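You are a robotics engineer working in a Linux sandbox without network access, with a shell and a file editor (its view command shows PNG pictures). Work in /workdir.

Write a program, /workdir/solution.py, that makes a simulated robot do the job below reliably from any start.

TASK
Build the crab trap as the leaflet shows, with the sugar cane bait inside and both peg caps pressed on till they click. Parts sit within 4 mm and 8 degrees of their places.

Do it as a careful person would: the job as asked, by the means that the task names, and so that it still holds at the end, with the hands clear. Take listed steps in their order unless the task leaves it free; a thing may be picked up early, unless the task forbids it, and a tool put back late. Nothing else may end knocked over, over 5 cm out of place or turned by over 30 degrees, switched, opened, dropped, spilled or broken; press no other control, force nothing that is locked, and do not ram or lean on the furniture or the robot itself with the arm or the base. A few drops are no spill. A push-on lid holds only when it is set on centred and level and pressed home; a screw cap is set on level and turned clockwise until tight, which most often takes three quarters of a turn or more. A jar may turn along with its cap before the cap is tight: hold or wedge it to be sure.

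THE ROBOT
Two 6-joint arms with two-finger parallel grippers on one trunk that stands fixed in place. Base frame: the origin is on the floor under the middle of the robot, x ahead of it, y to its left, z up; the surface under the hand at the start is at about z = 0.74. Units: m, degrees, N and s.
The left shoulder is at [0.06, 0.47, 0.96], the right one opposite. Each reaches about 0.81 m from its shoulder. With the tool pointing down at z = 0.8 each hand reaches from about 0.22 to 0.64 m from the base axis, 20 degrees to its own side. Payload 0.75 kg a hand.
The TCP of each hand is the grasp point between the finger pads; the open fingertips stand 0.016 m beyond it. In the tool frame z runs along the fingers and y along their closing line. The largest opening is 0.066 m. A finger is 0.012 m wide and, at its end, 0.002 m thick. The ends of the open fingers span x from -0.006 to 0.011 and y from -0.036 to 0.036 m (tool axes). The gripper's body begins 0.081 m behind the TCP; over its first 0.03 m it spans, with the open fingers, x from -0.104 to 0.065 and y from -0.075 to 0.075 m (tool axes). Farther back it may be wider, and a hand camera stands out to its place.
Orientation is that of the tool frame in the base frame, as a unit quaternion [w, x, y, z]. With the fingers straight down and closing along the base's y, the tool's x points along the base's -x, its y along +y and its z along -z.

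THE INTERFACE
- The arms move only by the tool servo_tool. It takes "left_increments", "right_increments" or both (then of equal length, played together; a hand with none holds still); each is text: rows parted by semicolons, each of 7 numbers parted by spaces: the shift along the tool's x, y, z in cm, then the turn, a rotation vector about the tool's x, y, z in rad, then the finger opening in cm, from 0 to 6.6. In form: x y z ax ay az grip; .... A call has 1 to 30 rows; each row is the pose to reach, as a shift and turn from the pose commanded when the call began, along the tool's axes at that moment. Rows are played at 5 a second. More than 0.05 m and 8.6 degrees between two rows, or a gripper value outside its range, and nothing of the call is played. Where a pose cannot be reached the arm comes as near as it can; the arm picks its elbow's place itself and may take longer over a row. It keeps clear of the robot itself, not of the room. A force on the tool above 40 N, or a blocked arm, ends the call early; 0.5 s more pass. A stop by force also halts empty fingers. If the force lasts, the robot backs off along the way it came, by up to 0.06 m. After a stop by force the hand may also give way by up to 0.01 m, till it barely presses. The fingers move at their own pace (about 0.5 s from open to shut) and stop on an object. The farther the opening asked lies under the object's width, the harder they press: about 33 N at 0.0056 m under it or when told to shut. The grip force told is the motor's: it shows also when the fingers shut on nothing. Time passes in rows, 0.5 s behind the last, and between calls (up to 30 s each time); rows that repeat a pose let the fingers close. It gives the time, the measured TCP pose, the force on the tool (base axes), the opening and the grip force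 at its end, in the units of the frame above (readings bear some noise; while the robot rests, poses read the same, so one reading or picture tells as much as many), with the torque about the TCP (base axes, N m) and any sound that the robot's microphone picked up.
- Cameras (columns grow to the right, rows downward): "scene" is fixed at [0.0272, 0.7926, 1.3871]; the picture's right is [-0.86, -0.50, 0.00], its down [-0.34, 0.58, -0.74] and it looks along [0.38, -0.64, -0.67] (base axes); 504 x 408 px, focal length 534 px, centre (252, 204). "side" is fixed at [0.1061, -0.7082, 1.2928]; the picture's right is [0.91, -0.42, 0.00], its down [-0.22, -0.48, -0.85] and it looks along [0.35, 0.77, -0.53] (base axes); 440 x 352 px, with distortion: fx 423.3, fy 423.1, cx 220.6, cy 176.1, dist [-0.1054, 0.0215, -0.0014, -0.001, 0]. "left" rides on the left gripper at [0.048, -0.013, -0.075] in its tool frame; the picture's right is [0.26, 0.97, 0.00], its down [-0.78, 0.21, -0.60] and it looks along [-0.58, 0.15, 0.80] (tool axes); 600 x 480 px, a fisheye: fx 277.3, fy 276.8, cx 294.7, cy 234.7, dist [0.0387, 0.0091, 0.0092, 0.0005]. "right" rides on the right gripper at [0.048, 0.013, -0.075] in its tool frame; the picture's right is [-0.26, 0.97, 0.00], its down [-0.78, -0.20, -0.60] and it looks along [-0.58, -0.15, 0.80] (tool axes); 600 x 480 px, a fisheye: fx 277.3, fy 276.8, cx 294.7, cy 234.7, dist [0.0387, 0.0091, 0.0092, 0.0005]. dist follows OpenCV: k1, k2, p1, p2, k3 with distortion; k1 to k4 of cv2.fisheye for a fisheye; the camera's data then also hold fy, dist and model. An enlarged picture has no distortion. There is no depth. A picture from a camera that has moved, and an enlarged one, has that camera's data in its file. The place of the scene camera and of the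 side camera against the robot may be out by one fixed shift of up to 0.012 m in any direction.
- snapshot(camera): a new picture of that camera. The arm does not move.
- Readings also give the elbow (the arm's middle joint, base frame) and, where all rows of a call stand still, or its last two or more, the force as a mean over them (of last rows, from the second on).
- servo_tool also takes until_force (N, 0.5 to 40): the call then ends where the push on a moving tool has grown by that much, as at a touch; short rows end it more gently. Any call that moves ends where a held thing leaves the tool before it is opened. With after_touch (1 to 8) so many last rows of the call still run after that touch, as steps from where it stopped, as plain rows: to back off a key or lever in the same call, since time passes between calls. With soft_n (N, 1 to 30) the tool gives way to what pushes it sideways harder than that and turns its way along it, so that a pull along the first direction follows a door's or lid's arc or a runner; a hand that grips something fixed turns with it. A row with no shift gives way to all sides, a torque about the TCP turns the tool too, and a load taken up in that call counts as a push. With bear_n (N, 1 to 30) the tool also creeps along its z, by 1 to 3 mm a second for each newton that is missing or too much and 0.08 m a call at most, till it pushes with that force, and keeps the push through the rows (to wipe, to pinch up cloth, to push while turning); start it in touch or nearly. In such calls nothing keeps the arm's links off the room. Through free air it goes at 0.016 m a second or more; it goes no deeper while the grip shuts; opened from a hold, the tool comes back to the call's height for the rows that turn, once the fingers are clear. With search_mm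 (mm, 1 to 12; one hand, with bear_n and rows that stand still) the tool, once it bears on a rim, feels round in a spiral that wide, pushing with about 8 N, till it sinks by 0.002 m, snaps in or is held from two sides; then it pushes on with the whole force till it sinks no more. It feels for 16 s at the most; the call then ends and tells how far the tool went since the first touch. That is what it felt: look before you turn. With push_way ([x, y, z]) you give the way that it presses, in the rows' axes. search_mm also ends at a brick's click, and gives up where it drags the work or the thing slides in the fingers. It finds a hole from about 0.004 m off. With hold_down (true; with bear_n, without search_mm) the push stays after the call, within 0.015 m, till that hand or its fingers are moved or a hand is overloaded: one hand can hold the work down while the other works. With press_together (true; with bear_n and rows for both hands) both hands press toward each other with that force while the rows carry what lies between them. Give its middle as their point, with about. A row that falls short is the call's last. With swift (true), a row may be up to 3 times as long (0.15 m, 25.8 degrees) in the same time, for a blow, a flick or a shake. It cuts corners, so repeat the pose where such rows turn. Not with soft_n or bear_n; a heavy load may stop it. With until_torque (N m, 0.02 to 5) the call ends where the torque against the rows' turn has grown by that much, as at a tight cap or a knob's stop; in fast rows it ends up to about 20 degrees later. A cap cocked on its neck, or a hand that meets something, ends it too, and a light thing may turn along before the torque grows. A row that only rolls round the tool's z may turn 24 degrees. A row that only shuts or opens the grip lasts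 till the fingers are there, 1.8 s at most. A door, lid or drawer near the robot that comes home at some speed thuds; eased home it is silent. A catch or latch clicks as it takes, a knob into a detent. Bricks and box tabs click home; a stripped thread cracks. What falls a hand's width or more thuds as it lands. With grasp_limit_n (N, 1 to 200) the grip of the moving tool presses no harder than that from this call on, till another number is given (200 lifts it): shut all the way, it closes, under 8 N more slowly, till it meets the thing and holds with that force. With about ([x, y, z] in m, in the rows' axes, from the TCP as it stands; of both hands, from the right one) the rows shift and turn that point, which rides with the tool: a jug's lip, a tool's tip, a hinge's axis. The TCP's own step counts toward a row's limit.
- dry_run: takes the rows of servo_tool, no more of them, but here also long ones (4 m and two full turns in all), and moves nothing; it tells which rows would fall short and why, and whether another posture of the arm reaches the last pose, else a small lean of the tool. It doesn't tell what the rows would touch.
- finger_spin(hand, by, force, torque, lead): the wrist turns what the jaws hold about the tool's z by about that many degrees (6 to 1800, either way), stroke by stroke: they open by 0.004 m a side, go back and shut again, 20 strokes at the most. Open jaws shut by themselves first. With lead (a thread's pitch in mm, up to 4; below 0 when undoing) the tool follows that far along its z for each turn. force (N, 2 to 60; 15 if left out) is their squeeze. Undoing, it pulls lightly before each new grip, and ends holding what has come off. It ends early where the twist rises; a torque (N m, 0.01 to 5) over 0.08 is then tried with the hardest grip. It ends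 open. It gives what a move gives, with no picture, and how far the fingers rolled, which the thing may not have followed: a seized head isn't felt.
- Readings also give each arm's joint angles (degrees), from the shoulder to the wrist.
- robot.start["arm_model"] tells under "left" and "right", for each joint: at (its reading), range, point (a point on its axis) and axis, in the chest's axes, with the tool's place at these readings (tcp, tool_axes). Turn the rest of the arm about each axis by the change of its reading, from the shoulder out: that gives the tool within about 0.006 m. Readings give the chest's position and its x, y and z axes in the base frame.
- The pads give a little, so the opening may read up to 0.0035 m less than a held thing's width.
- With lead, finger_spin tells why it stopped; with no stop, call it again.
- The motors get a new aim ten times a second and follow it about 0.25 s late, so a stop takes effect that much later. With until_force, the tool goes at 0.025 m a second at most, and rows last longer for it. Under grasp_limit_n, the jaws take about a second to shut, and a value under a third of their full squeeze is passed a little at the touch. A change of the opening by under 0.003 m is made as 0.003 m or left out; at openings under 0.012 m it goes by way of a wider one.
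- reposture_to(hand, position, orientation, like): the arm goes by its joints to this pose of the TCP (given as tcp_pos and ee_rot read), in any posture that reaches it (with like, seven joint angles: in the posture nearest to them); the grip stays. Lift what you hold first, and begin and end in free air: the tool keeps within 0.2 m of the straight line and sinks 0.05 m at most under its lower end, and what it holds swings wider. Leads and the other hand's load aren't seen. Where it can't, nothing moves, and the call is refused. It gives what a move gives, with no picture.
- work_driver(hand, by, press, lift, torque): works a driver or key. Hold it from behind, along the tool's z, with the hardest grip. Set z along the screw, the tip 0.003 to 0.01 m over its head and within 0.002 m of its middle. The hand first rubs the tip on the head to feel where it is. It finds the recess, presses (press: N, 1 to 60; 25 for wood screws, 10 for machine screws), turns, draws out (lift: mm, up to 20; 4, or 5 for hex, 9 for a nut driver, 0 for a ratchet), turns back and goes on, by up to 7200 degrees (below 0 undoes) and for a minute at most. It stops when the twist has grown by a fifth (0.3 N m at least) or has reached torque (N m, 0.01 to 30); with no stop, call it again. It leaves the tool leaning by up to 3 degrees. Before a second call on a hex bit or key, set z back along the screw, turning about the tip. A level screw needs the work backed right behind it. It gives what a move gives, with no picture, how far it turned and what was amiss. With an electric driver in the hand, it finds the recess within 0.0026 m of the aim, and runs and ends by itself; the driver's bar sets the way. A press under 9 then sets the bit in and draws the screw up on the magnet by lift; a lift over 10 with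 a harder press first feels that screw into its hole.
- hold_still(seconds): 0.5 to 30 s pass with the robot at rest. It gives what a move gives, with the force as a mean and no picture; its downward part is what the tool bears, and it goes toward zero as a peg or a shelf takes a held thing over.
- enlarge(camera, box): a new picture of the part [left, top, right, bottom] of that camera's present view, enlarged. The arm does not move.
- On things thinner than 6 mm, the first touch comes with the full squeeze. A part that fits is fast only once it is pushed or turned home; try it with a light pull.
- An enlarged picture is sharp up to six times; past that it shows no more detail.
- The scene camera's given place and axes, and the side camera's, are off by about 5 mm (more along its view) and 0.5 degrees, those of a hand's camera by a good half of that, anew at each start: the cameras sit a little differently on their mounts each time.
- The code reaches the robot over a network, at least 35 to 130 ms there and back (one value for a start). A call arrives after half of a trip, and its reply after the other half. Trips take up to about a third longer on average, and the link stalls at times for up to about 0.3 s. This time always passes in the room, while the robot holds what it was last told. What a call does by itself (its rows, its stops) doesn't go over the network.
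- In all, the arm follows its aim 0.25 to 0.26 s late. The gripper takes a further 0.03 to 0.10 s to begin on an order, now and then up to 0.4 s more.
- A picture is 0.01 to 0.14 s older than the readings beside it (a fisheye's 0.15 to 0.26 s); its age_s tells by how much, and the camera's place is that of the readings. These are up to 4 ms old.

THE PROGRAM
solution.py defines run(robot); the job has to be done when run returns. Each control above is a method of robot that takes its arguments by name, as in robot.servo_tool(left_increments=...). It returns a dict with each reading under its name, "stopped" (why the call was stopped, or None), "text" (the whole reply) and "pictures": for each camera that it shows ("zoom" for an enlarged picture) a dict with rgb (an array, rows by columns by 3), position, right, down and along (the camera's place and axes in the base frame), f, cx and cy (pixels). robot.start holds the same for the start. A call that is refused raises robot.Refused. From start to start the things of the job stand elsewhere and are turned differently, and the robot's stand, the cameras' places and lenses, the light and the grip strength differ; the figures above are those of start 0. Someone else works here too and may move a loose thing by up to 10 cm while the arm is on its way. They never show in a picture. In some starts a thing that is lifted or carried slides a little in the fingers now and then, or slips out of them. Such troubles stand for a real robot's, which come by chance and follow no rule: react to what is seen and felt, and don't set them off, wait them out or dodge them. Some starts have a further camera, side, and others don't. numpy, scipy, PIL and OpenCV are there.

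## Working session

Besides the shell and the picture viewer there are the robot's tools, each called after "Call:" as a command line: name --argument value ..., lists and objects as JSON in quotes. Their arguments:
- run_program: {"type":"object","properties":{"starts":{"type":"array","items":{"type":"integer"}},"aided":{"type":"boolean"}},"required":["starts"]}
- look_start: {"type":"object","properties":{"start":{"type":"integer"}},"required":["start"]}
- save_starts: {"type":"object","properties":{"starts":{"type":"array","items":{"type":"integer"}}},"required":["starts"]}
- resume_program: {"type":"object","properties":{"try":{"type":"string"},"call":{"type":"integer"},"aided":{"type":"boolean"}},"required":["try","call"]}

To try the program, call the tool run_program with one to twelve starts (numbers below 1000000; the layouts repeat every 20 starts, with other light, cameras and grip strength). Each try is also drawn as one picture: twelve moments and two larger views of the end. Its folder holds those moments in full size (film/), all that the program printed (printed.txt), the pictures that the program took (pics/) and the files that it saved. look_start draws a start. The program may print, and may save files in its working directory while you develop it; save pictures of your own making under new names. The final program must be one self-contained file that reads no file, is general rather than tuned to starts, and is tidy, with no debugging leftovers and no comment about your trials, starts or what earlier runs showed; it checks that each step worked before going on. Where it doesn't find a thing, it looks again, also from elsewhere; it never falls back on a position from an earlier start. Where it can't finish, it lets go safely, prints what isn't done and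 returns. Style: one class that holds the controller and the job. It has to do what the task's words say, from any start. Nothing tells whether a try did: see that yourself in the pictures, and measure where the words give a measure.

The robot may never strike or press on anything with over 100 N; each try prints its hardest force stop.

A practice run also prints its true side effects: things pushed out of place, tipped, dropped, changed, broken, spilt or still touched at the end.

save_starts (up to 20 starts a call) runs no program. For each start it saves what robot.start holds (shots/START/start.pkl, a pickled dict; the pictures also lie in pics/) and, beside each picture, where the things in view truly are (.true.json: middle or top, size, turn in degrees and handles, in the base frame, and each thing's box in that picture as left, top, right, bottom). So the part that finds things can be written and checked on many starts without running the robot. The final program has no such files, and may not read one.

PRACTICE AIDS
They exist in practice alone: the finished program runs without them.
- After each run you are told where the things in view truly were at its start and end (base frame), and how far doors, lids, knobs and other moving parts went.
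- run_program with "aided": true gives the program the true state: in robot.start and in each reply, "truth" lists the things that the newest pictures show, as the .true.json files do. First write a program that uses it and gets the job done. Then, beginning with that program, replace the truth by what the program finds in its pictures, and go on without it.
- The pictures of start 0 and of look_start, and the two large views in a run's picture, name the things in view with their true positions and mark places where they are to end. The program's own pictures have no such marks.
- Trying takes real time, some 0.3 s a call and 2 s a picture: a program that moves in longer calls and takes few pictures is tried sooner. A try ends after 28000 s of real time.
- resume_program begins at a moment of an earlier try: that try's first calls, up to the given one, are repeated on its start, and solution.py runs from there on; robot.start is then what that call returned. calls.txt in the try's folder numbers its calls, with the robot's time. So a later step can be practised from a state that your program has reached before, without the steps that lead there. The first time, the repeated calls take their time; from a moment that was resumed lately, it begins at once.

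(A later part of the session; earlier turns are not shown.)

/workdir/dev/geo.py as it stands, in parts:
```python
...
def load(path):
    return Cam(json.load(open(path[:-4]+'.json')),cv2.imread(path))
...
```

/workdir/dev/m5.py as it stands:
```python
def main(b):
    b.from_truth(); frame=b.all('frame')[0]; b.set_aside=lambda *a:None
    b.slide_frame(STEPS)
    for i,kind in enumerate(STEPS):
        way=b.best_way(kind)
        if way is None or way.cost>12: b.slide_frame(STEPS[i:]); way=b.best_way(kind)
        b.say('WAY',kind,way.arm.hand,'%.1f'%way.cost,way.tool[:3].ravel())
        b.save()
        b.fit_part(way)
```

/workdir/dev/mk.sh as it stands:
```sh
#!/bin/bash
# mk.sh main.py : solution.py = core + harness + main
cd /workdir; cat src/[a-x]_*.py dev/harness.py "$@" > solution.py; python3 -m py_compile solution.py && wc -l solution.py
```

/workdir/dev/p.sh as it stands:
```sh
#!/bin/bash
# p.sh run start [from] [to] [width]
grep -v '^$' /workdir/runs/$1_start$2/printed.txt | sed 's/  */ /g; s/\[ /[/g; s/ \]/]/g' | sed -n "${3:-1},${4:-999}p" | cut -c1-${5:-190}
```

Call:
run_program --starts '[0,4,5,7]' --aided true

```text
start 0: the program ran to its end; ended at 24 s after 14 calls; force stops 0; side effects: none; picture: runs/015_start0/film.png
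truly, at the start (base frame, m): trap frame middle [0.402, -0.008, 0.806], turned 19.0 degrees; sugar cane bait middle [0.347, 0.141, 0.76], turned -105.0 degrees; side board middle [0.388, -0.235, 0.785], turned -90.0 degrees; side board middle [0.45, -0.235, 0.785], turned -90.0 degrees; wire grille middle [0.512, -0.177, 0.785], turned 0.0 degrees; trap roof middle [0.49, 0.323, 0.753], turned -90.0 degrees; drop door middle [0.512, -0.293, 0.818], turned 0.0 degrees; lever rest middle [0.258, 0.49, 0.771], turned 63.0 degrees; trap lever middle [0.386, 0.319, 0.764], turned -90.0 degrees; trigger stick middle [0.33, 0.277, 0.807], turned -90.0 degrees; peg cap middle [0.489, 0.124, 0.75], turned 21.0 degrees; peg cap middle [0.307, 0.467, 0.75], turned -88.0 degrees; crab trap leaflet middle [0.669, 0.257, 0.873], turned -90.0 degrees
truly, at the end (base frame, m): trap frame middle [0.345, 0.009, 0.806], turned 4.0 degrees; sugar cane bait middle [0.347, 0.141, 0.76], turned -105.0 degrees; side board middle [0.388, -0.235, 0.785], turned -90.0 degrees; side board middle [0.45, -0.235, 0.785], turned -90.0 degrees; wire grille middle [0.512, -0.177, 0.785], turned 0.0 degrees; trap roof middle [0.49, 0.323, 0.753], turned -90.0 degrees; drop door middle [0.512, -0.293, 0.818], turned 0.0 degrees; lever rest middle [0.258, 0.49, 0.771], turned 63.0 degrees; trap lever middle [0.386, 0.319, 0.764], turned -90.0 degrees; trigger stick middle [0.33, 0.277, 0.807], turned -90.0 degrees; peg cap middle [0.489, 0.124, 0.75], turned 21.0 degrees; peg cap middle [0.307, 0.467, 0.75], turned -88.0 degrees; mainsail middle [0.566, -0.627, 0.851], turned 90.0 degrees

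start 4: the program ran to its end; ended at 27 s after 15 calls; force stops 0; side effects: none; picture: runs/015_start4/film.png
truly, at the start (base frame, m): trap frame middle [0.432, 0.103, 0.806], turned -83.0 degrees; sugar cane bait middle [0.318, 0.135, 0.76], turned 58.0 degrees; side board middle [0.338, -0.185, 0.785], turned -90.0 degrees; side board middle [0.4, -0.185, 0.785], turned -90.0 degrees; wire grille middle [0.462, -0.127, 0.785], turned 0.0 degrees; trap roof middle [0.44, 0.373, 0.753], turned -90.0 degrees; drop door middle [0.462, -0.243, 0.818], turned 0.0 degrees; lever rest middle [0.211, 0.404, 0.771], turned -47.0 degrees; trap lever middle [0.336, 0.369, 0.764], turned -90.0 degrees; trigger stick middle [0.28, 0.327, 0.807], turned -90.0 degrees; peg cap middle [0.243, 0.282, 0.75], turned 7.0 degrees; peg cap middle [0.228, 0.188, 0.75], turned 57.0 degrees; hummingbird feeder leaflet middle [0.621, -0.117, 0.873], turned 90.0 degrees; crab trap leaflet middle [0.619, 0.307, 0.873], turned -90.0 degrees
truly, at the end (base frame, m): trap frame middle [0.308, 0.007, 0.806], turned -168.0 degrees; sugar cane bait middle [0.318, 0.135, 0.76], turned 58.0 degrees; side board middle [0.338, -0.185, 0.785], turned -90.0 degrees; side board middle [0.4, -0.185, 0.785], turned -90.0 degrees; wire grille middle [0.462, -0.127, 0.785], turned 0.0 degrees; trap roof middle [0.44, 0.373, 0.753], turned -90.0 degrees; drop door middle [0.462, -0.243, 0.818], turned 0.0 degrees; lever rest middle [0.211, 0.404, 0.771], turned -47.0 degrees; trap lever middle [0.336, 0.369, 0.764], turned -90.0 degrees; trigger stick middle [0.28, 0.327, 0.807], turned -90.0 degrees; peg cap middle [0.243, 0.282, 0.75], turned 7.0 degrees; peg cap middle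 [0.228, 0.188, 0.75], turned 57.0 degrees; hummingbird feeder leaflet middle [0.622, -0.117, 0.873], turned 90.0 degrees; crab trap leaflet middle [0.62, 0.307, 0.873], turned -90.0 degrees; mainsail middle [0.517, -0.577, 0.851], turned 90.0 degrees; foresail middle [0.644, -0.555, 0.837], turned 90.0 degrees

start 5: the program ran to its end; ended at 27 s after 16 calls; force stops 0; side effects: none; picture: runs/015_start5/film.png
truly, at the start (base frame, m): trap frame middle [0.411, -0.012, 0.806], turned -28.0 degrees; sugar cane bait middle [0.26, 0.289, 0.76], turned -106.0 degrees; side board middle [0.388, -0.285, 0.785], turned -90.0 degrees; side board middle [0.45, -0.285, 0.785], turned -90.0 degrees; wire grille middle [0.512, -0.227, 0.785], turned 0.0 degrees; trap roof middle [0.49, 0.273, 0.753], turned -90.0 degrees; drop door middle [0.512, -0.343, 0.818], turned 0.0 degrees; lever rest middle [0.254, 0.379, 0.771], turned 10.0 degrees; trap lever middle [0.386, 0.269, 0.764], turned -90.0 degrees; trigger stick middle [0.33, 0.227, 0.807], turned -90.0 degrees; peg cap middle [0.319, 0.436, 0.75], turned 27.0 degrees; peg cap middle [0.512, 0.126, 0.75], turned 89.0 degrees; crab trap leaflet middle [0.669, 0.207, 0.873], turned -90.0 degrees; hummingbird feeder leaflet middle [0.671, -0.217, 0.873], turned 90.0 degrees
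truly, at the end (base frame, m): trap frame middle [0.33, -0.027, 0.806], turned -61.0 degrees; sugar cane bait middle [0.26, 0.289, 0.76], turned -106.0 degrees; side board middle [0.388, -0.285, 0.785], turned -90.0 degrees; side board middle [0.45, -0.285, 0.785], turned -90.0 degrees; wire grille middle [0.512, -0.227, 0.785], turned 0.0 degrees; trap roof middle [0.49, 0.273, 0.753], turned -90.0 degrees; drop door middle [0.512, -0.343, 0.818], turned 0.0 degrees; lever rest middle [0.254, 0.379, 0.771], turned 10.0 degrees; trap lever middle [0.386, 0.269, 0.764], turned -90.0 degrees; trigger stick middle [0.33, 0.227, 0.807], turned -90.0 degrees; peg cap middle [0.319, 0.436, 0.75], turned 27.0 degrees; peg cap middle [0.512, 0.126, 0.75], turned 89.0 degrees; brass thumb nut middle [0.347, 0.5, 0.757], turned -90.0 degrees; brass thumb nut middle [0.4, 0.5, 0.757], turned -90.0 degrees; cover batten middle [0.422, 0.572, 0.763], turned 0.0 degrees; brass thumb nut middle [0.453, 0.5, 0.757], turned -90.0 degrees

start 7: the program ran to its end; ended at 23 s after 14 calls; force stops 0; side effects: none; picture: runs/015_start7/film.png
truly, at the start (base frame, m): trap frame middle [0.423, -0.009, 0.806], turned -80.0 degrees; sugar cane bait middle [0.3, 0.006, 0.76], turned -57.0 degrees; side board middle [0.388, -0.285, 0.785], turned -90.0 degrees; side board middle [0.45, -0.285, 0.785], turned -90.0 degrees; wire grille middle [0.512, -0.227, 0.785], turned 0.0 degrees; trap roof middle [0.493, 0.315, 0.753], turned -91.0 degrees; drop door middle [0.512, -0.343, 0.818], turned 0.0 degrees; lever rest middle [0.271, 0.123, 0.771], turned -154.0 degrees; trap lever middle [0.386, 0.269, 0.764], turned -90.0 degrees; trigger stick middle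 [0.33, 0.227, 0.807], turned -90.0 degrees; peg cap middle [0.27, 0.229, 0.75], turned 74.0 degrees; peg cap middle [0.278, 0.271, 0.75], turned 163.0 degrees; crab trap leaflet middle [0.669, 0.207, 0.873], turned -90.0 degrees; hummingbird feeder leaflet middle [0.671, -0.217, 0.873], turned 90.0 degrees
truly, at the end (base frame, m): trap frame middle [0.383, -0.001, 0.806], turned -68.0 degrees; sugar cane bait middle [0.3, 0.006, 0.76], turned -57.0 degrees; side board middle [0.388, -0.285, 0.785], turned -90.0 degrees; side board middle [0.45, -0.285, 0.785], turned -90.0 degrees; wire grille middle [0.512, -0.227, 0.785], turned 0.0 degrees; trap roof middle [0.493, 0.315, 0.753], turned -91.0 degrees; drop door middle [0.512, -0.343, 0.818], turned 0.0 degrees; lever rest middle [0.271, 0.123, 0.771], turned -154.0 degrees; trap lever middle [0.386, 0.269, 0.764], turned -90.0 degrees; trigger stick middle [0.33, 0.227, 0.807], turned -90.0 degrees; peg cap middle [0.27, 0.229, 0.75], turned 74.0 degrees; peg cap middle [0.278, 0.271, 0.75], turned 163.0 degrees; crab trap leaflet middle [0.669, 0.207, 0.873], turned -90.0 degrees; mainsail middle [0.566, -0.677, 0.851], turned 90.0 degrees; brass thumb nut middle [0.347, 0.5, 0.757], turned -90.0 degrees; brass thumb nut middle [0.4, 0.5, 0.757], turned -90.0 degrees
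```

```bash
cd /workdir && dev/p.sh 015 0 | tail -12
```

```text
[14 24s] WAY bait left 1.1 [-0.71 0.71 0. -61.88 0.71 0.71 0. -2.12 0. 0. -1. 53.]
Traceback (most recent call last):
 File "solution.py", line 1491, in run
 try: main(b)
 ~~~~^^^
 File "solution.py", line 1501, in main
 b.save()
 ~~~~~~^^
 File "solution.py", line 1447, in save
 pickle.dump(d,open('state_%04d.pkl'%s.robot.n,'wb'))
 ~~~~~~~~~~~^^^^^^^^^^^^^^^^^^^^^^^^^^^^^^^^^^^^^^^^^
_pickle.PicklingError: Can't pickle <class '<run_path>.Node'>: import of module '<run_path>' failed
```

```bash
cd /workdir && sed -i '/b.save()/d' dev/m5.py && dev/mk.sh dev/m5.py
```

```text
1501 solution.py
```

Call:
run_program --starts '[0]' --aided true

```text
start 0: the program ran to its end; ended at 532 s after 414 calls; force stops 0; side effects: none; picture: runs/016_start0/film.png
truly, at the start (base frame, m): trap frame middle [0.402, -0.008, 0.806], turned 19.0 degrees; sugar cane bait middle [0.347, 0.141, 0.76], turned -105.0 degrees; side board middle [0.388, -0.235, 0.785], turned -90.0 degrees; side board middle [0.45, -0.235, 0.785], turned -90.0 degrees; wire grille middle [0.512, -0.177, 0.785], turned 0.0 degrees; trap roof middle [0.49, 0.323, 0.753], turned -90.0 degrees; drop door middle [0.512, -0.293, 0.818], turned 0.0 degrees; lever rest middle [0.258, 0.49, 0.771], turned 63.0 degrees; trap lever middle [0.386, 0.319, 0.764], turned -90.0 degrees; trigger stick middle [0.33, 0.277, 0.807], turned -90.0 degrees; peg cap middle [0.489, 0.124, 0.75], turned 21.0 degrees; peg cap middle [0.307, 0.467, 0.75], turned -88.0 degrees; crab trap leaflet middle [0.669, 0.257, 0.873], turned -90.0 degrees
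truly, at the end (base frame, m): trap frame middle [0.343, 0.002, 0.806], turned 7.0 degrees; sugar cane bait middle [0.282, -0.005, 0.776], turned -128.0 degrees; side board middle [0.349, -0.044, 0.793], turned -174.0 degrees; side board middle [0.339, 0.049, 0.793], turned 7.0 degrees; wire grille middle [0.232, -0.011, 0.793], turned 6.0 degrees; trap roof middle [0.33, -0.001, 0.844], turned 6.0 degrees; drop door middle [0.472, 0.016, 0.81], turned 7.0 degrees; lever rest middle [0.343, 0.001, 0.868], turned 7.0 degrees; trap lever middle [0.373, 0.005, 0.888], turned 8.0 degrees; trigger stick middle [0.28, -0.007, 0.855], turned -99.0 degrees; peg cap middle [0.237, -0.057, 0.851], turned 42.0 degrees; peg cap middle [0.227, 0.036, 0.851], turned -135.0 degrees; mainsail middle [0.566, -0.627, 0.851], turned 90.0 degrees
```

```bash
cd /workdir; dev/p.sh 016 0 | wc -l; dev/p.sh 016 0 1 400 150 | grep -v 'rub cmd'
```

```text
380
[0 0s] LOOK left fingers 224 0.78/1.00/1 frame 556 0.73/0.85/1
[0 0s] LOOK right fingers 224 0.79/1.00/7 frame 289 0.68/0.72/6
[0 0s] route 6 [341.17 3.13] 2.9011906945793347
[5 11s] LOOK left frame 934 0.73/0.82/1
[7 13s] LOOK left frame 901 0.73/0.76/2
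[14 24s] LOOK left frame 964 0.73/0.79/1
[14 24s] WAY bait left 1.1 [-0.71 0.71 0. -61.88 0.71 0.71 0. -2.12 0. 0. -1. 53.]
[16 28s] LOOK left frame 310 0.74/0.93/2 (wider bait 72 0.68/0.55/0)
[18 31s] LOOK left frame 132 0.74/1.00/1
[19 33s] took [0.2 -0.7 1.7 -0. 0.1 -0.]
[22 38s] LOOK left frame 530 0.72/0.74/2 bait 53 0.76/0.53/2
[22 38s] err [0. 0.1 -0.] tilt 1 inhand [-0.6 0. -0.7 -0. 0.2 0.]
[22 38s] off [-1.2 0.6 43. 0.3 0.1 0.2] F [-0.4, 0.8, 2.0]
[24 40s] LOOK left frame 510 0.72/0.79/1 bait 53 0.73/0.58/0
[24 40s] err [0.1 -0.1 -0.6] tilt 1 inhand [-0.6 0. -0.8 -0. 0.3 0.]
[24 40s] off [-1.2 1. 28.6 0.6 0.2 0.1] F [-1.7, 2.7, 2.0]
[33 47s] LOOK left frame 540 0.74/0.79/1 bait 51 0.76/0.57/1
[33 47s] err [0.7 0.2 -1.1] tilt 2 inhand [-0.5 0. -0.9 -0.1 -0.9 -0.]
[33 47s] off [1.4 -1. 17.1 -0.9 -0.9 -0.] F [-3.0, 6.4, 2.8]
[34 49s] off [1.7 -0.5 1.5 -0.3 -0.3 -0.] F [-0.9, 1.9, 5.7]
[35 50s] off [1.7 -0.4 1.5 -0. -0.2 -0.] F [-3.5, 9.7, 2.5]
[36 50s] LOOK left frame 460 0.73/0.79/9 bait 52 0.65/0.48/0 (wider bait 37 0.66/0.49/1)
[36 50s] err [0.3 0.2 -0.7] tilt 0 inhand [-0.4 0. -1. -0.1 -0.8 -0.]
[36 50s] off [1.6 -0.8 1.6 -0.1 -0.2 0.] F [-3.5, 9.7, 2.5]
[40 55s] LOOK left frame 659 0.75/0.78/0 (wider bait 59 0.68/0.34/5)
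[40 55s] off [0.2 0.9 -0.8 1.7 4.2 -0.] F [0.0, -0.3, -3.8]
[40 55s] WAY board right 1.6 [-1. 0. 0.09 -59.71 0. 1. -0. -47.2 -0.09 0. -1. 81.23]
[43 64s] LOOK right frame 467 0.75/0.97/3 (wider board 265 0.61/0.93/0)
[45 67s] LOOK right frame 312 0.76/1.00/1 (wider board 254 0.63/0.71/1)
[47 70s] took [-0.7 0.2 -0.2 -0.2 -0. -0.1]
[50 77s] LOOK right frame 231 0.73/0.80/4 board 155 0.34/0.72/9!! (wider board 132 0.78/0.93/11)
[50 77s] err [-0.2 0.1 -2.4] tilt 0 inhand [2.3 0.2 14.9 0.2 0.6 0.2]
[50 77s] off [-2.8 -2.9 123. -0.2 0.9 -0.2] F [1.1, 0.5, 1.8]
[63 88s] LOOK right frame 236 0.73/0.72/1 board 132 0.78/0.94/1
[63 88s] err [-0.1 -0.1 -2.4] tilt 1 inhand [2.2 0.2 15. 0.3 0.4 0.2]
[63 88s] off [-3. 0.4 110. 0. -0. 0.3] F [0.5, 0.3, 2.4]
[65 90s] LOOK right frame 248 0.71/0.76/1 board 132 0.78/0.94/1
[65 90s] err [0.4 0.1 -2.] tilt 0 inhand [2.2 0.2 15. 0.3 0.5 0.3]
[65 90s] off [0.2 0.9 85.5 -0.1 0.3 0.] F [-0.5, 0.7, 2.9]
[75 99s] LOOK right frame 262 0.74/0.72/0 board 132 0.76/0.91/2
[75 99s] err [-0.4 0.2 -3.8] tilt 1 inhand [2.5 0.2 14.9 0.3 1.7 0.2]
[75 99s] off [-0.8 -0.2 68.3 -0.1 1.4 0.3] F [-1.4, 0.7, 1.3]
[76 102s] off [0.6 -0.6 43.9 -0. 0.2 -0.] F [1.4, 0.0, 1.7]
[77 104s] off [0.2 0. 19. 0.2 0.1 0.1] F [1.4, 0.2, 2.8]
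[78 106s] off [-0.5 1.4 3.9 0.3 -0.1 0.2] F [-1.4, -2.8, 9.2]
[79 108s] off [-0.3 1.3 3.9 0.2 -0.1 -0.1] F [-3.9, -4.7, 10.0]
[80 108s] LOOK right frame 289 0.71/0.64/1 board 114 0.77/1.00/8
[80 108s] err [0.6 -0.6 -2.1] tilt 0 inhand [2.9 0.2 14.8 0.6 2.5 0.2]
[80 108s] off [-1.4 0.6 2.7 -0.2 0.8 -0.1] F [-3.9, -4.7, 10.0]
[84 113s] LOOK right frame 586 0.75/0.79/2
[84 113s] off [-0.7 0.3 1.4 -0.1 0.3 -0.1] F [0.4, 0.9, -4.4]
[84 113s] WAY board right 2.4 [-0.98 0. 0.17 -60.43 0. 1. 0. 47.2 -0.17 0. -0.98 81.4]
[86 117s] LOOK right (wider board 281 0.75/1.00/20)
[88 119s] LOOK right (wider board 218 0.62/1.00/3)
[89 122s] took [0.8 0.1 1. 0. 0.1 -0.]
[92 129s] LOOK right frame 339 0.75/0.67/1 board 164 0.70/0.87/4
[92 129s] err [0.9 -0.6 -2.1] tilt 1 inhand [0.4 0.1 -1. -0.1 -0.2 -0.1]
[92 129s] off [-3.9 -0.4 136.6 -0.3 0.2 -0.3] F [7.4, 17.1, 2.0]
[94 131s] LOOK right frame 354 0.75/0.62/3 board 166 0.70/0.90/1 bait 12 0.81/0.00/0!!
[94 131s] err [0.9 -0.4 -3.2] tilt 0 inhand [0.4 0.2 -1.2 -0.1 -0.2 -0.1]
[94 131s] off [-3.7 0.4 122.7 -0.3 0.2 -0.] F [1.1, 3.4, -2.0]
[106 140s] LOOK right frame 359 0.76/0.63/0 board 168 0.70/0.92/3 bait 17 0.75/0.02/0!!
[106 140s] err [0.5 -1.6 -3.4] tilt 1 inhand [0.3 0.2 -1.3 0.1 0.1 -0.2]
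[106 140s] off [-3.5 -0.3 111.9 -0.2 0.3 0.] F [-2.4, -5.1, -1.8]
[108 142s] LOOK right frame 402 0.74/0.64/4 board 166 0.69/0.96/1
[108 142s] err [0.4 -0.7 -3.3] tilt 0 inhand [0.3 0.2 -1.5 0.1 -0. -0.2]
[108 142s] off [-0.1 0.5 83.7 -0.2 -0. 0.2] F [1.2, 3.3, 1.2]
[120 153s] LOOK right frame 417 0.73/0.65/0 board 168 0.69/0.99/9
[120 153s] err [0.3 -0.5 -3.4] tilt 1 inhand [0. 0.3 -1.9 0.2 1.3 0.]
[120 153s] off [-0.9 -0.7 68.9 -0.3 1.4 -0.1] F [3.6, 14.0, 1.0]
[121 155s] off [-1.1 -1. 44.8 -0.1 0.2 -0.] F [0.9, -0.2, 2.4]
[122 157s] off [-1.1 -0.8 19.7 -0.1 0.3 0.1] F [0.4, 1.0, 2.6]
[123 159s] off [-0.3 -0. 3.7 -0.2 0.1 0.2] F [-0.6, 0.3, 10.5]
[124 160s] off [-0.2 -0.1 3.7 -0.1 0.1 0.1] F [0.2, 4.2, 12.3]
[125 160s] LOOK right frame 457 0.69/0.69/1 roof 76 0.63/0.06/0!! board 125 0.74/1.00/2
[125 160s] err [0.6 -0.2 -2.8] tilt 0 inhand [-0. 0.3 -1.9 0.4 1.4 -0.]
[125 160s] off [-0.1 0.9 3.2 -0.3 0.3 -0.1] F [0.2, 4.2, 12.3]
[129 166s] LOOK right frame 546 0.73/0.64/1
[129 166s] off [-0.3 0.6 2.1 -0.1 0.3 -0.] F [-0.1, 1.6, -4.7]
[129 166s] WAY grille right 0.8 [-0. -1. 0. -112.4 -1. 0. 0. 3. 0. 0. -1. 88.]
[129 166s] travel right try 31 margin -0.4 [36.78 4.67]
[131 171s] LOOK right frame 127 0.71/0.96/1
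[133 173s] LOOK right (wider grille 230 0.65/0.76/6)
[134 175s] took [0.7 -0.1 0.8 -0.1 0.2 0.4]
[135 177s] travel right try 59 margin -12.3 [15.28 23.26]
[137 182s] LOOK right frame 660 0.72/0.92/2 grille 144 0.65/0.64/3 (wider grille 144 0.67/0.64/1)
[137 182s] err [0.2 -0.4 -0.8] tilt 0 inhand [-0.1 -0. 0.7 -0.1 -0.5 -0.3]
[137 182s] off [-0.3 -1.7 120.3 0.3 -0. 0.2] F [-2.9, -11.5, -2.4]
[139 184s] LOOK right frame 638 0.71/0.91/1 grille 144 0.65/0.62/0 (wider grille 144 0.66/0.63/0)
[139 184s] err [0.3 0.1 -0.5] tilt 0 inhand [-0. -0. 0.8 -0.1 -0.6 -0.3]
[139 184s] off [0.7 -0.3 110. 0.2 0. 0.2] F [1.3, 0.1, 2.9]
[150 193s] LOOK right frame 595 0.70/0.85/1 grille 146 0.66/0.64/0 (wider grille 147 0.67/0.64/0)
[150 193s] err [0.6 -0.5 -0.4] tilt 1 inhand [-0. -0.1 0.8 -0.1 -0.7 -0.3]
[150 193s] off [0.4 -0.8 93.8 -0.1 -0.1 0.1] F [-3.0, -8.4, -2.2]
[152 195s] LOOK right frame 621 0.70/0.84/5 grille 146 0.66/0.65/0 (wider grille 144 0.66/0.65/0)
[152 195s] err [-0.2 -0.2 -0.] tilt 1 inhand [-0. -0.1 0.8 -0.1 -0.6 -0.3]
[152 195s] off [-0.9 0. 84.5 -0. 0.3 -0.] F [0.6, 0.9, 2.5]
[162 203s] LOOK right frame 584 0.72/0.83/1 grille 146 0.66/0.63/0 (wider grille 143 0.66/0.64/0)
[162 203s] err [0.3 -0. 0.4] tilt 0 inhand [-0. -0.1 0.8 -0.1 -0.5 -0.3]
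[162 203s] off [-0.5 -0.2 70. -0. 0.3 -0.2] F [-0.1, -2.9, 1.5]
[163 206s] off [0.3 0.7 46.5 -0. 0.2 0.] F [0.7, -0.1, 2.8]
[164 208s] off [0.5 0.8 22.8 0.3 -0.1 0.1] F [1.4, 1.3, 2.4]
[165 210s] off [0.2 0.1 0.6 0.3 -0.1 0.2] F [-1.2, -2.8, 7.7]
[166 210s] LOOK right frame 442 0.70/0.70/1 grille 133 0.65/0.69/2 (wider grille 134 0.66/0.69/1)
[166 210s] err [0. 0.2 -0.2] tilt 0 inhand [-0.2 -0.1 0.9 -0. -0.8 -0.2]
[166 210s] off [0.2 0.7 0.6 0.5 -0.1 0.1] F [-1.2, -2.8, 7.7]
[170 216s] LOOK right frame 659 0.69/0.83/1
[170 216s] off [0. 0.4 1.4 0.2 0. -0.1] F [0.2, 1.1, -3.8]
[170 216s] WAY roof left 1.7 [-1. 0. 0. -10.4 0. 1. 0. 0. 0. 0. -1. 119.7]
[173 224s] LOOK left frame 199 0.67/0.94/4
[175 226s] LOOK left frame 101 0.68/1.00/2
[176 228s] took [0.3 -0.7 -0.3 0.1 -0.1 -0.2]
[179 236s] LOOK left frame 25 0.75/1.00/1 roof 397 0.78/0.27/0
[179 236s] err [-0.3 1.2 -1.2] tilt 0 inhand [0.2 -0. -0. 0. 0. -0.1]
[179 236s] off [-3.4 -0.9 43. -0. 0. 0.2] F [2.1, -2.1, 1.2]
[181 238s] LOOK left frame 63 0.70/0.95/1 roof 397 0.78/0.25/0
[181 238s] err [0.4 0.3 -1.5] tilt 0 inhand [0.2 -0. -0. 0. 0. -0.1]
[181 238s] off [-0. -0.4 30.3 -0.2 0. -0.1] F [0.0, -2.5, 1.2]
[190 246s] LOOK left frame 118 0.73/0.77/0 roof 398 0.77/0.29/0
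[190 246s] err [-0.3 -0.1 -0.8] tilt 0 inhand [0.3 -0. -0. 0. 0.2 -0.1]
[190 246s] off [-0.5 -0.9 13.6 0. 0.3 0.2] F [-2.4, 3.4, 1.5]
[191 248s] off [0.4 -0.3 0.5 0.1 0.1 -0.] F [4.7, -7.5, 9.6]
[192 248s] LOOK left frame 157 0.69/0.55/0 roof 392 0.78/0.28/0
[192 248s] err [0.1 0. -0.6] tilt 0 inhand [0.2 -0. -0. 0. 0.4 -0.]
[192 248s] off [0.2 -0. 0.4 0.1 0.2 -0.2] F [4.7, -7.5, 9.6]
[196 253s] LOOK left frame 215 0.70/0.98/0
[196 253s] off [-0.2 -0.4 0.7 -0.1 0.2 -0.3] F [-0.8, 0.3, -5.0]
[196 253s] WAY cap left 3.2 [-0.26 0.97 0. -111.62 0.97 0.26 0. 44.3 0. 0. -1. 121.3]
[198 258s] LOOK left (wider cap 22 0.67/0.96/0)
[200 261s] LOOK left 
[201 263s] took [-0.2 0.5 -1.9 -0.3 -0. -0.1]
[204 270s] LOOK left frame 371 0.70/0.77/0
[204 270s] err [-0.2 -0.5 -0.2] tilt 1 inhand [-0. 0. -0. 0. -0. -0.]
[204 270s] off [-1.4 -1.9 34.3 -0.3 -0.1 0.1] F [2.3, -2.0, 3.2]
[206 272s] LOOK left frame 409 0.71/0.85/1 cap 10 0.67/0.97/0 (wider cap 28 0.41/0.98/8)
[206 272s] err [-0.5 0.3 -0.2] tilt 0 inhand [-0.3 -0. -0.1 0. -0. 0.]
[206 272s] off [-1. -1.6 23.4 -0.2 -0.1 0.1] F [0.6, -2.0, 3.5]
[219 283s] LOOK left frame 426 0.73/0.81/1 cap 10 0.76/0.97/0
[219 283s] err [-0.2 0.4 -0.5] tilt 1 inhand [-0.3 -0. -0. 0. -0.2 0.]
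[219 283s] off [-0.2 -0.9 7.6 -0.3 0.1 0.3] F [0.6, 0.7, 3.2]
[220 285s] off [0.3 -1. 1.3 -0.1 0.1 0.1] F [-1.8, 4.2, 7.3]
[221 286s] off [0.3 -1.1 1.2 -0.1 0.1 0.1] F [0.2, 0.6, 8.9]
[222 289s] send l 10 {'bear_n': 30, 'push_way': [-0.002434315487336067, 0.001984365311569164, 0.9999950681890478]} tcp [230.1 40.5 857.6] lag [1. 0.4 
[222 289s] off [0.9 -2.1 -1.9 -0.8 -0.2 0.1] F [-4.0, 8.9, 32.8]
[223 289s] LOOK left frame 445 0.74/0.77/1
[223 289s] err [-0.8 1. 1.8] tilt 0 inhand [-0.3 -0. -0. 0. -0.2 0.]
[223 289s] off [0.5 -1.5 -1.7 -0.9 -0.2 0.] F [-4.0, 8.9, 32.8]
[227 294s] LOOK left frame 362 0.71/0.85/1
[227 294s] off [0. 0. 0. 0. 0. 0.] F [-0.3, 0.2, -3.7]
[227 294s] WAY cap left 3.2 [-0.26 0.97 0. -111.62 0.97 0.26 0. -50.1 0. 0. -1. 121.3]
[230 299s] LOOK left frame 334 0.73/0.61/1
[232 302s] LOOK left frame 101 0.71/1.00/0
[235 305s] took [-0.3 -0.2 0.3 -0. -0.1 -0.2]
[238 313s] LOOK left frame 272 0.72/1.00/0 cap 10 0.65/0.99/1 (wider cap 17 0.27/0.95/1)
[238 313s] err [-0.7 -0.4 0.3] tilt 0 inhand [-0.7 -0. -0.2 0. -0.1 0.]
[238 313s] off [0.9 -0.6 28.9 0.5 -0.1 0.] F [3.3, -11.6, 1.0]
[240 315s] LOOK left frame 274 0.70/1.00/2 cap 10 0.70/0.98/0
[240 315s] err [-0.4 -0.7 0.8] tilt 0 inhand [-0.6 0. -0.2 0. -0.1 0.]
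[240 315s] off [-0.4 -0.3 19.4 0.1 0.2 0.] F [2.9, -7.9, 1.9]
[253 325s] LOOK left frame 269 0.70/1.00/2 cap 10 0.76/0.98/0
[253 325s] err [0.2 -0. 1.1] tilt 1 inhand [-0.6 -0. -0.2 0. -0.1 0.]
[253 325s] off [0.3 0.9 7.1 0.4 -0.5 -0.1] F [-2.6, 8.6, 0.3]
[254 326s] off [0.1 -0.1 0.7 -0.1 0. 0.] F [-1.1, 5.6, 3.9]
[255 329s] send l 10 {'bear_n': 30, 'push_way': [-0.0018569304681529334, 0.0002559458415966203, 0.9999982431489381]} tcp [238.3 -62.7 859.2] lag [-0.1
[255 329s] off [1.1 -11.7 -2.3 -3.4 -0.8 -0.2] F [0.1, -3.0, 33.9]
[256 329s] LOOK left frame 281 0.51/0.67/1 (wider frame 275 0.57/0.94/2) roof 301 0.29/0.44/4!! grille 71 0.72/0.04/5!!
[256 329s] err [0.9 0.7 -1.2] tilt 5 inhand [-0.6 -0. -0.2 0. -0.1 0.]
[256 329s] off [1.6 -7. -2.6 -3.4 -0.9 1.] F [0.1, -3.0, 33.9]
[260 335s] LOOK left frame 216 0.52/1.00/13 (wider frame 216 0.64/0.91/2) grille 63 0.06/0.00/0!! cap 13 0.37/0.94/0!! (wider cap 29 0.43/0.90/7)
[260 335s] off [-0. -0. -0. 0. -0. -0.] F [2.3, -5.2, -3.6]
[260 335s] WAY door right 6.8 [-0. -1. 0. 112.4 -0.82 0. 0.57 -2.13 -0.57 0. -0.82 123.27]
[264 346s] LOOK right frame 185 0.47/0.62/2 (wider door 197 0.59/0.80/13)
[266 348s] LOOK right frame 89 0.46/1.00/2 (wider door 218 0.69/0.73/3)
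[269 352s] took [-1.3 -0.3 -0.7 0.2 -0.1 -0.]
[270 354s] travel right try 14 margin -2.6 [-0.59 22.01]
[272 359s] LOOK right frame 95 0.71/0.91/2 door 156 0.41/0.87/5!! (wider door 151 0.65/0.87/5)
[272 359s] err [8.5 -0.1 -0.9] tilt 1 inhand [4.9 -0.2 -2.8 -0. -0. 0.5]
[272 359s] off [-4.4 -6.9 137.9 -0.6 0.4 0.] F [14.8, 12.3, 1.7]
[274 361s] LOOK right frame 112 0.56/0.92/9 (wider frame 107 0.69/1.00/2) door 147 0.66/0.87/1 (wider door 147 0.66/0.87/0)
[274 361s] err [15.2 3.2 -1.2] tilt 0 inhand [5. -0.2 -2.8 -0. -0.1 0.5]
[274 361s] off [-7. 0.5 128.2 -0. -0.1 2.5] F [12.1, 10.3, 2.5]
[285 371s] LOOK right frame 115 0.66/0.80/1 (wider frame 127 0.67/0.80/1) roof 183 0.68/0.59/47!! door 149 0.62/0.91/21 (wider door 148 0.63/0.91/5)
[285 371s] err [14.8 4.1 -0.7] tilt 1 inhand [5. -0.3 -3.2 0.3 0.9 0.2]
[285 371s] off [1.7 -5.1 111.7 -1.2 -0.4 0.] F [16.0, 12.9, 1.5]
[288 374s] LOOK right frame 119 0.68/0.75/2 door 149 0.61/0.87/1 (wider door 147 0.63/0.87/0)
[288 374s] err [16.3 1. -0.9] tilt 1 inhand [5. -0.3 -3.1 0.3 0.7 0.2]
[288 374s] off [-2.1 -0.7 124.9 0. 0.1 -1.5] F [-10.1, -9.5, -4.1]
[299 383s] LOOK right frame 135 0.68/0.80/1 (wider frame 149 0.70/0.80/1) door 149 0.65/0.90/5 (wider door 149 0.64/0.89/1)
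[299 383s] err [17.6 -0.4 -1.1] tilt 1 inhand [5.1 -0.3 -2.9 0.5 0.2 0.]
[299 383s] off [0.8 -2.2 107.2 -0. -0.2 -1.] F [4.6, 3.9, 0.7]
[300 386s] off [0.3 0.2 85.3 0.2 -0.4 0.2] F [6.7, 7.2, 2.6]
[301 388s] off [-0.6 -0.2 57.9 -0. 0.1 0.3] F [3.2, 3.0, 1.7]
[302 390s] off [-0.7 -1.7 32.7 -0.4 0.1 0.3] F [-4.9, -4.2, 1.1]
[303 393s] off [-0. -0.9 8.4 -0.2 -0. 0.2] F [0.9, 1.3, 2.8]
[304 394s] off [0.1 -0.3 0.4 0.1 -0.2 0.1] F [0.9, 1.4, 3.0]
[305 394s] LOOK right frame 75 0.22/1.00/4!! (wider frame 70 0.65/1.00/9) door 72 0.74/0.78/1
[305 394s] err [-0.4 -0.3 -0.6] tilt 0 inhand [5.1 -0.3 -2.8 0.4 0.1 0.1]
[305 394s] off [18. -0.4 -0.4 -0. -0.1 -0.1] F [0.9, 1.4, 3.0]
[309 399s] LOOK right frame 191 0.75/0.76/1 (wider door 148 0.32/0.62/18)
[309 399s] off [0.7 -0.5 1.7 0.6 0.4 0.3] F [0.3, 1.0, -3.5]
[309 399s] WAY rest left 1.0 [-1. 0. 0. 3. 0. 1. 0. 0. 0. 0. -1. 151.2]
[312 408s] LOOK left 
[314 410s] LOOK left 
[315 412s] took [-0.4 -0.5 -0. 0.2 -0. 0.1]
[318 419s] LOOK left frame 82 0.74/1.00/1 door 99 0.40/0.58/0!! rest 121 0.74/1.00/2
[318 419s] err [-0.8 -0.5 0.1] tilt 1 inhand [0. 0. -0.4 0.4 0.4 -0.1]
[318 419s] off [-0.6 -1.8 41.2 -0.8 0.3 -0.1] F [-0.4, 1.5, 0.4]
[320 421s] LOOK left frame 89 0.73/1.00/2 rest 121 0.76/0.99/0
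[320 421s] err [-0.9 0.3 -0.6] tilt 0 inhand [0. 0.1 -0.5 0.5 0.4 -0.2]
[320 421s] off [0.9 -0.4 31.9 -0.4 -0. -0.1] F [1.7, -2.4, 2.3]
[335 434s] LOOK left frame 94 0.77/1.00/0 door 102 0.30/0.44/2!! rest 113 0.77/0.99/0
[335 434s] err [-0.3 -0.4 0.3] tilt 0 inhand [0. 0.1 -0.5 0.5 0.6 -0.2]
[335 434s] off [-1. -0.5 15. -0.1 0.3 0.1] F [1.7, -2.1, 3.6]
[336 436s] off [0.8 -0.9 -0.2 -0.1 -0.1 0.1] F [4.3, -6.9, 8.9]
[337 436s] LOOK left frame 85 0.76/1.00/0 door 103 0.41/0.44/6!! rest 91 0.78/0.98/0
[337 436s] err [-1.2 -0.7 -0.3] tilt 1 inhand [0.1 0.1 -0.5 0.6 1. -0.2]
[337 436s] off [0.9 -0.4 -0.4 -0.2 0.4 0.1] F [4.3, -6.9, 8.9]
[341 442s] LOOK left frame 96 0.73/1.00/1
[341 442s] off [0.5 -0.3 0.9 -0. 0.4 0.] F [-3.7, 5.9, -4.7]
[341 442s] WAY lever left 1.8 [-0.97 0. 0.26 39.83 0. 1. 0. 0. -0.26 0. -0.97 162.]
[343 447s] LOOK left frame 249 0.69/1.00/3 rack 21 0.56/0.09/0!! door 31 0.57/0.04/0!!
[345 450s] LOOK left frame 169 0.67/1.00/1 rack 23 0.62/0.09/0!!
[346 452s] took [-0.1 -0.3 -0.3 -0. -0.1 -0.1]
[349 459s] LOOK left frame 124 0.73/1.00/4 lever 164 0.78/0.98/1
[349 459s] err [-1.1 -0.4 -0.2] tilt 1 inhand [-0.1 -0. 0.1 -0.2 0.2 0.2]
[349 459s] off [-0.1 -1.9 43.7 -0.1 -0.1 -0.2] F [2.4, -3.9, 3.3]
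[351 461s] LOOK left frame 70 0.74/1.00/2 lever 164 0.78/0.98/1
[351 461s] err [-0.2 -0.1 -0.3] tilt 1 inhand [-0.1 -0.1 0. -0.4 0.1 0.2]
[351 461s] off [-0.8 -1.2 26.8 0.1 0.1 -0.2] F [2.8, -5.3, 2.1]
[366 474s] LOOK left frame 31 0.72/1.00/1 lever 153 0.76/0.97/3 door 17 0.23/0.25/2!!
[366 474s] err [-0.3 0.6 0.1] tilt 3 inhand [-0.3 -0. 0. -0.5 3.1 0.3]
[366 474s] off [-0.7 1.1 9.4 0.6 2.8 -0.2] F [2.6, -4.6, 1.9]
[367 476s] off [-1.2 -0. -1.2 -0. -0. 0.1] F [4.0, -7.5, 5.8]
[368 476s] LOOK left frame 18 0.75/1.00/0 lever 116 0.75/0.97/5
[368 476s] err [0.3 -0.9 -0.1] tilt 1 inhand [-0.3 -0. 0.1 -0.4 4. 0.6]
[368 476s] off [-1.4 0.7 -1.3 0.1 0.8 -0.1] F [4.0, -7.5, 5.8]
[372 482s] LOOK left frame 151 0.75/1.00/1
[372 482s] off [0.4 0.3 -2.2 0.5 0.8 -1.] F [-1.8, 2.6, -4.9]
[372 482s] WAY stick left 3.2 [-0.93 0.26 0.25 -61.2 0.25 0.97 -0.07 -0.21 -0.26 0. -0.97 171.5]
[374 486s] LOOK left frame 149 0.53/1.00/0 (wider stick 75 0.59/0.94/0)
[376 488s] LOOK left frame 128 0.53/1.00/0 (wider stick 113 0.67/0.96/0)
[377 490s] took [1. -0.4 0.3 -0.1 0.2 0.3]
[380 496s] LOOK left stick 94 0.70/0.98/1
[380 496s] err [-1. -1. -0.] tilt 0 inhand [-0.5 0. 0.1 0.2 -0.5 -0.]
[380 496s] off [0.9 -0.1 120.5 -0.1 -0.4 -0.] F [-4.2, 13.0, -4.9]
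[382 498s] LOOK left stick 94 0.70/0.98/0
[382 498s] err [-1.4 -0.5 -0.1] tilt 0 inhand [-0.5 0. 0.1 0.2 -0.5 -0.]
[382 498s] off [-1.2 -0.3 108.6 0. 0. 0.1] F [4.0, -12.7, 4.3]
[394 508s] LOOK left stick 87 0.68/0.96/0
[394 508s] err [-1.3 -0.5 -1.5] tilt 0 inhand [-0.6 0. 0.1 0.2 -0.1 -0.]
[394 508s] off [-0.6 -0.4 93.9 -0. 0.3 -0.2] F [4.4, -13.6, 3.0]
[396 510s] LOOK left frame 22 0.70/1.00/0 stick 80 0.65/0.95/0 (wider stick 80 0.65/0.95/0)
[396 510s] err [-0.5 -0.6 -0.] tilt 0 inhand [-0.5 0. -0.1 0.2 -0.1 -0.]
[396 510s] off [-0.3 -0.6 72.5 -0.3 0.2 0.4] F [1.4, -4.6, 2.1]
[406 519s] LOOK left frame 35 0.71/1.00/0 lever 123 0.40/0.43/3!! stick 73 0.65/0.94/0 (wider stick 73 0.67/0.94/0)
[406 519s] err [-1.4 -0.7 -0.3] tilt 0 inhand [-0.5 0. -0. 0.2 -0.6 -0.]
[406 519s] off [0.2 -0.1 55.8 -0.1 -0.4 0.1] F [0.8, -4.5, 1.0]
[407 522s] off [-0.2 -0.3 33. -0.2 0.1 -0.2] F [1.1, -1.3, 3.4]
[408 524s] off [-0.5 -0.8 11.3 -0.1 0.2 -0.] F [0.8, -2.4, 2.5]
[409 525s] off [-0.4 -0.5 0.8 -0.2 0.2 0.1] F [-0.7, 0.0, 4.4]
[410 525s] LOOK left frame 76 0.72/1.00/1 door 64 0.23/0.32/0!! stick 49 0.62/0.86/0 (wider stick 48 0.62/0.94/0)
[410 525s] err [-0.6 -0.5 0.] tilt 0 inhand [-0.6 0. 0.1 0.2 -0. -0.]
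[410 525s] off [-1.8 -0.2 0.5 -0. 0.8 -0.] F [-0.7, 0.0, 4.4]
[414 532s] LOOK left frame 72 0.75/1.00/0 (wider stick 56 0.55/0.92/1)
[414 532s] off [-0.5 -0.5 1.8 0.1 -0.4 0.] F [-0.6, 0.7, -4.3]
```

```bash
cd /workdir && dev/p.sh 016 0 1 400 900 | grep -a 'bear_n' | cut -c100-; python3 - <<'E'
import pickle
C=pickle.load(open('/workdir/runs/016_start0/calls.pkl','rb'))
print(C[221][2].keys()); print(C[221][2]['text'][-400:])
E
dev/p.sh 016 0 1 400 150 | awk '/^\[(2[0-5][0-9]) /' | grep 'rub cmd' | cut -c10-
```

```text
9950681890478]} tcp [230.1 40.5 857.6] lag [1. 0.4 -4.5] w 18.6 g 33.0 F [-4.0, 8.9, 32.8] ['heard: snap'] 
999982431489381]} tcp [238.3 -62.7 859.2] lag [-0.1 -8.3 -8.6] w 18.6 g 32.8 F [0.1, -3.0, 33.9] ['heard: snap'] 
dict_keys(['stopped', 'text', 'time', 'left_tcp_pos', 'left_ee_rot', 'left_force', 'left_mean force', 'left_ft_torque', 'left_width', 'left_grip_force', 'left_joint angles', 'left_elbow', 'right_tcp_pos', 'right_ee_rot', 'right_force', 'right_mean force', 'right_ft_torque', 'right_width', 'right_grip_force', 'right_joint angles', 'right_elbow', "left joints allow a turn about the tool's z of", 'chest position', 'chest axes', 'heard', 'truth', 'pictures'])
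rce: [0.79, 0.05, 0.17]
right_ft_torque: [-0.04, -0.01, 0.06]
right_width: 0.0198
right_grip_force: 0.0
right_joint angles: [-1.3, -25.9, 0.0, 111.6, 1.5, 92.8, 3.8]
right_elbow: [-0.0168, -0.468, 1.2561]
left joints allow a turn about the tool's z of: [170.0, -170.0]
chest position: [-0.0002, 0.0006, 0.9601]
chest axes: [[1.0, 0.0, 0.0004], [0.0, 1.0, -0.0003], [-0.0004, 0.0003, 1.0]]
heard: snap
] rub cmd 1.8 [1.6 0.] at [2.4 -1.2 1.5] F [1.0, -1.1, 3.3]
] rub cmd 0.6 [-1.6 0.6] at [-0.8 1.2 -0.7] F [-0.7, 4.2, 2.0]
] rub cmd -0.6 [1.4 -1.2] at [1.3 -1. -0.8] F [-2.3, 5.2, 2.2]
] rub cmd -1.8 [-1. 1.8] at [-0.3 0.4 -1.7] F [-0.5, 1.2, 1.5]
] rub cmd -3.0 [0.4 -2.1] at [0.1 -1. -2.5] F [-0.1, -1.1, 3.5]
] rub cmd -4.2 [0.4 2.3] at [0.4 0.5 -3.7] F [2.0, -3.3, 3.2]
] rub cmd -5.4 [-1.2 -2.1] at [-0.2 -0.9 -5.5] F [0.6, 0.7, 3.2]
] rub cmd 1.8 [1.6 0.] at [2.3 -1.1 2.8] F [5.4, -16.5, -0.2]
] rub cmd 0.6 [-1.6 0.6] at [-1.8 -0.2 1.4] F [5.3, -13.2, -2.1]
] rub cmd -0.6 [1.4 -1.2] at [1.3 -1.6 -0.6] F [3.3, -10.0, 2.2]
] rub cmd -1.8 [-1. 1.8] at [-0.6 1. -1.1] F [-2.2, 8.0, 0.7]
] rub cmd -3.0 [0.4 -2.1] at [0.3 -1.4 -1.3] F [-4.8, 15.1, 1.8]
] rub cmd -4.2 [0.4 2.3] at [0.9 1. -4.7] F [2.5, -8.2, 2.3]
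] rub cmd -5.4 [-1.2 -2.1] at [0.3 -0.3 -5.] F [-1.6, 4.7, 1.6]
] rub cmd -6.6 [2. 1.7] at [0.8 0.9 -5.8] F [-2.6, 8.6, 0.3]
```

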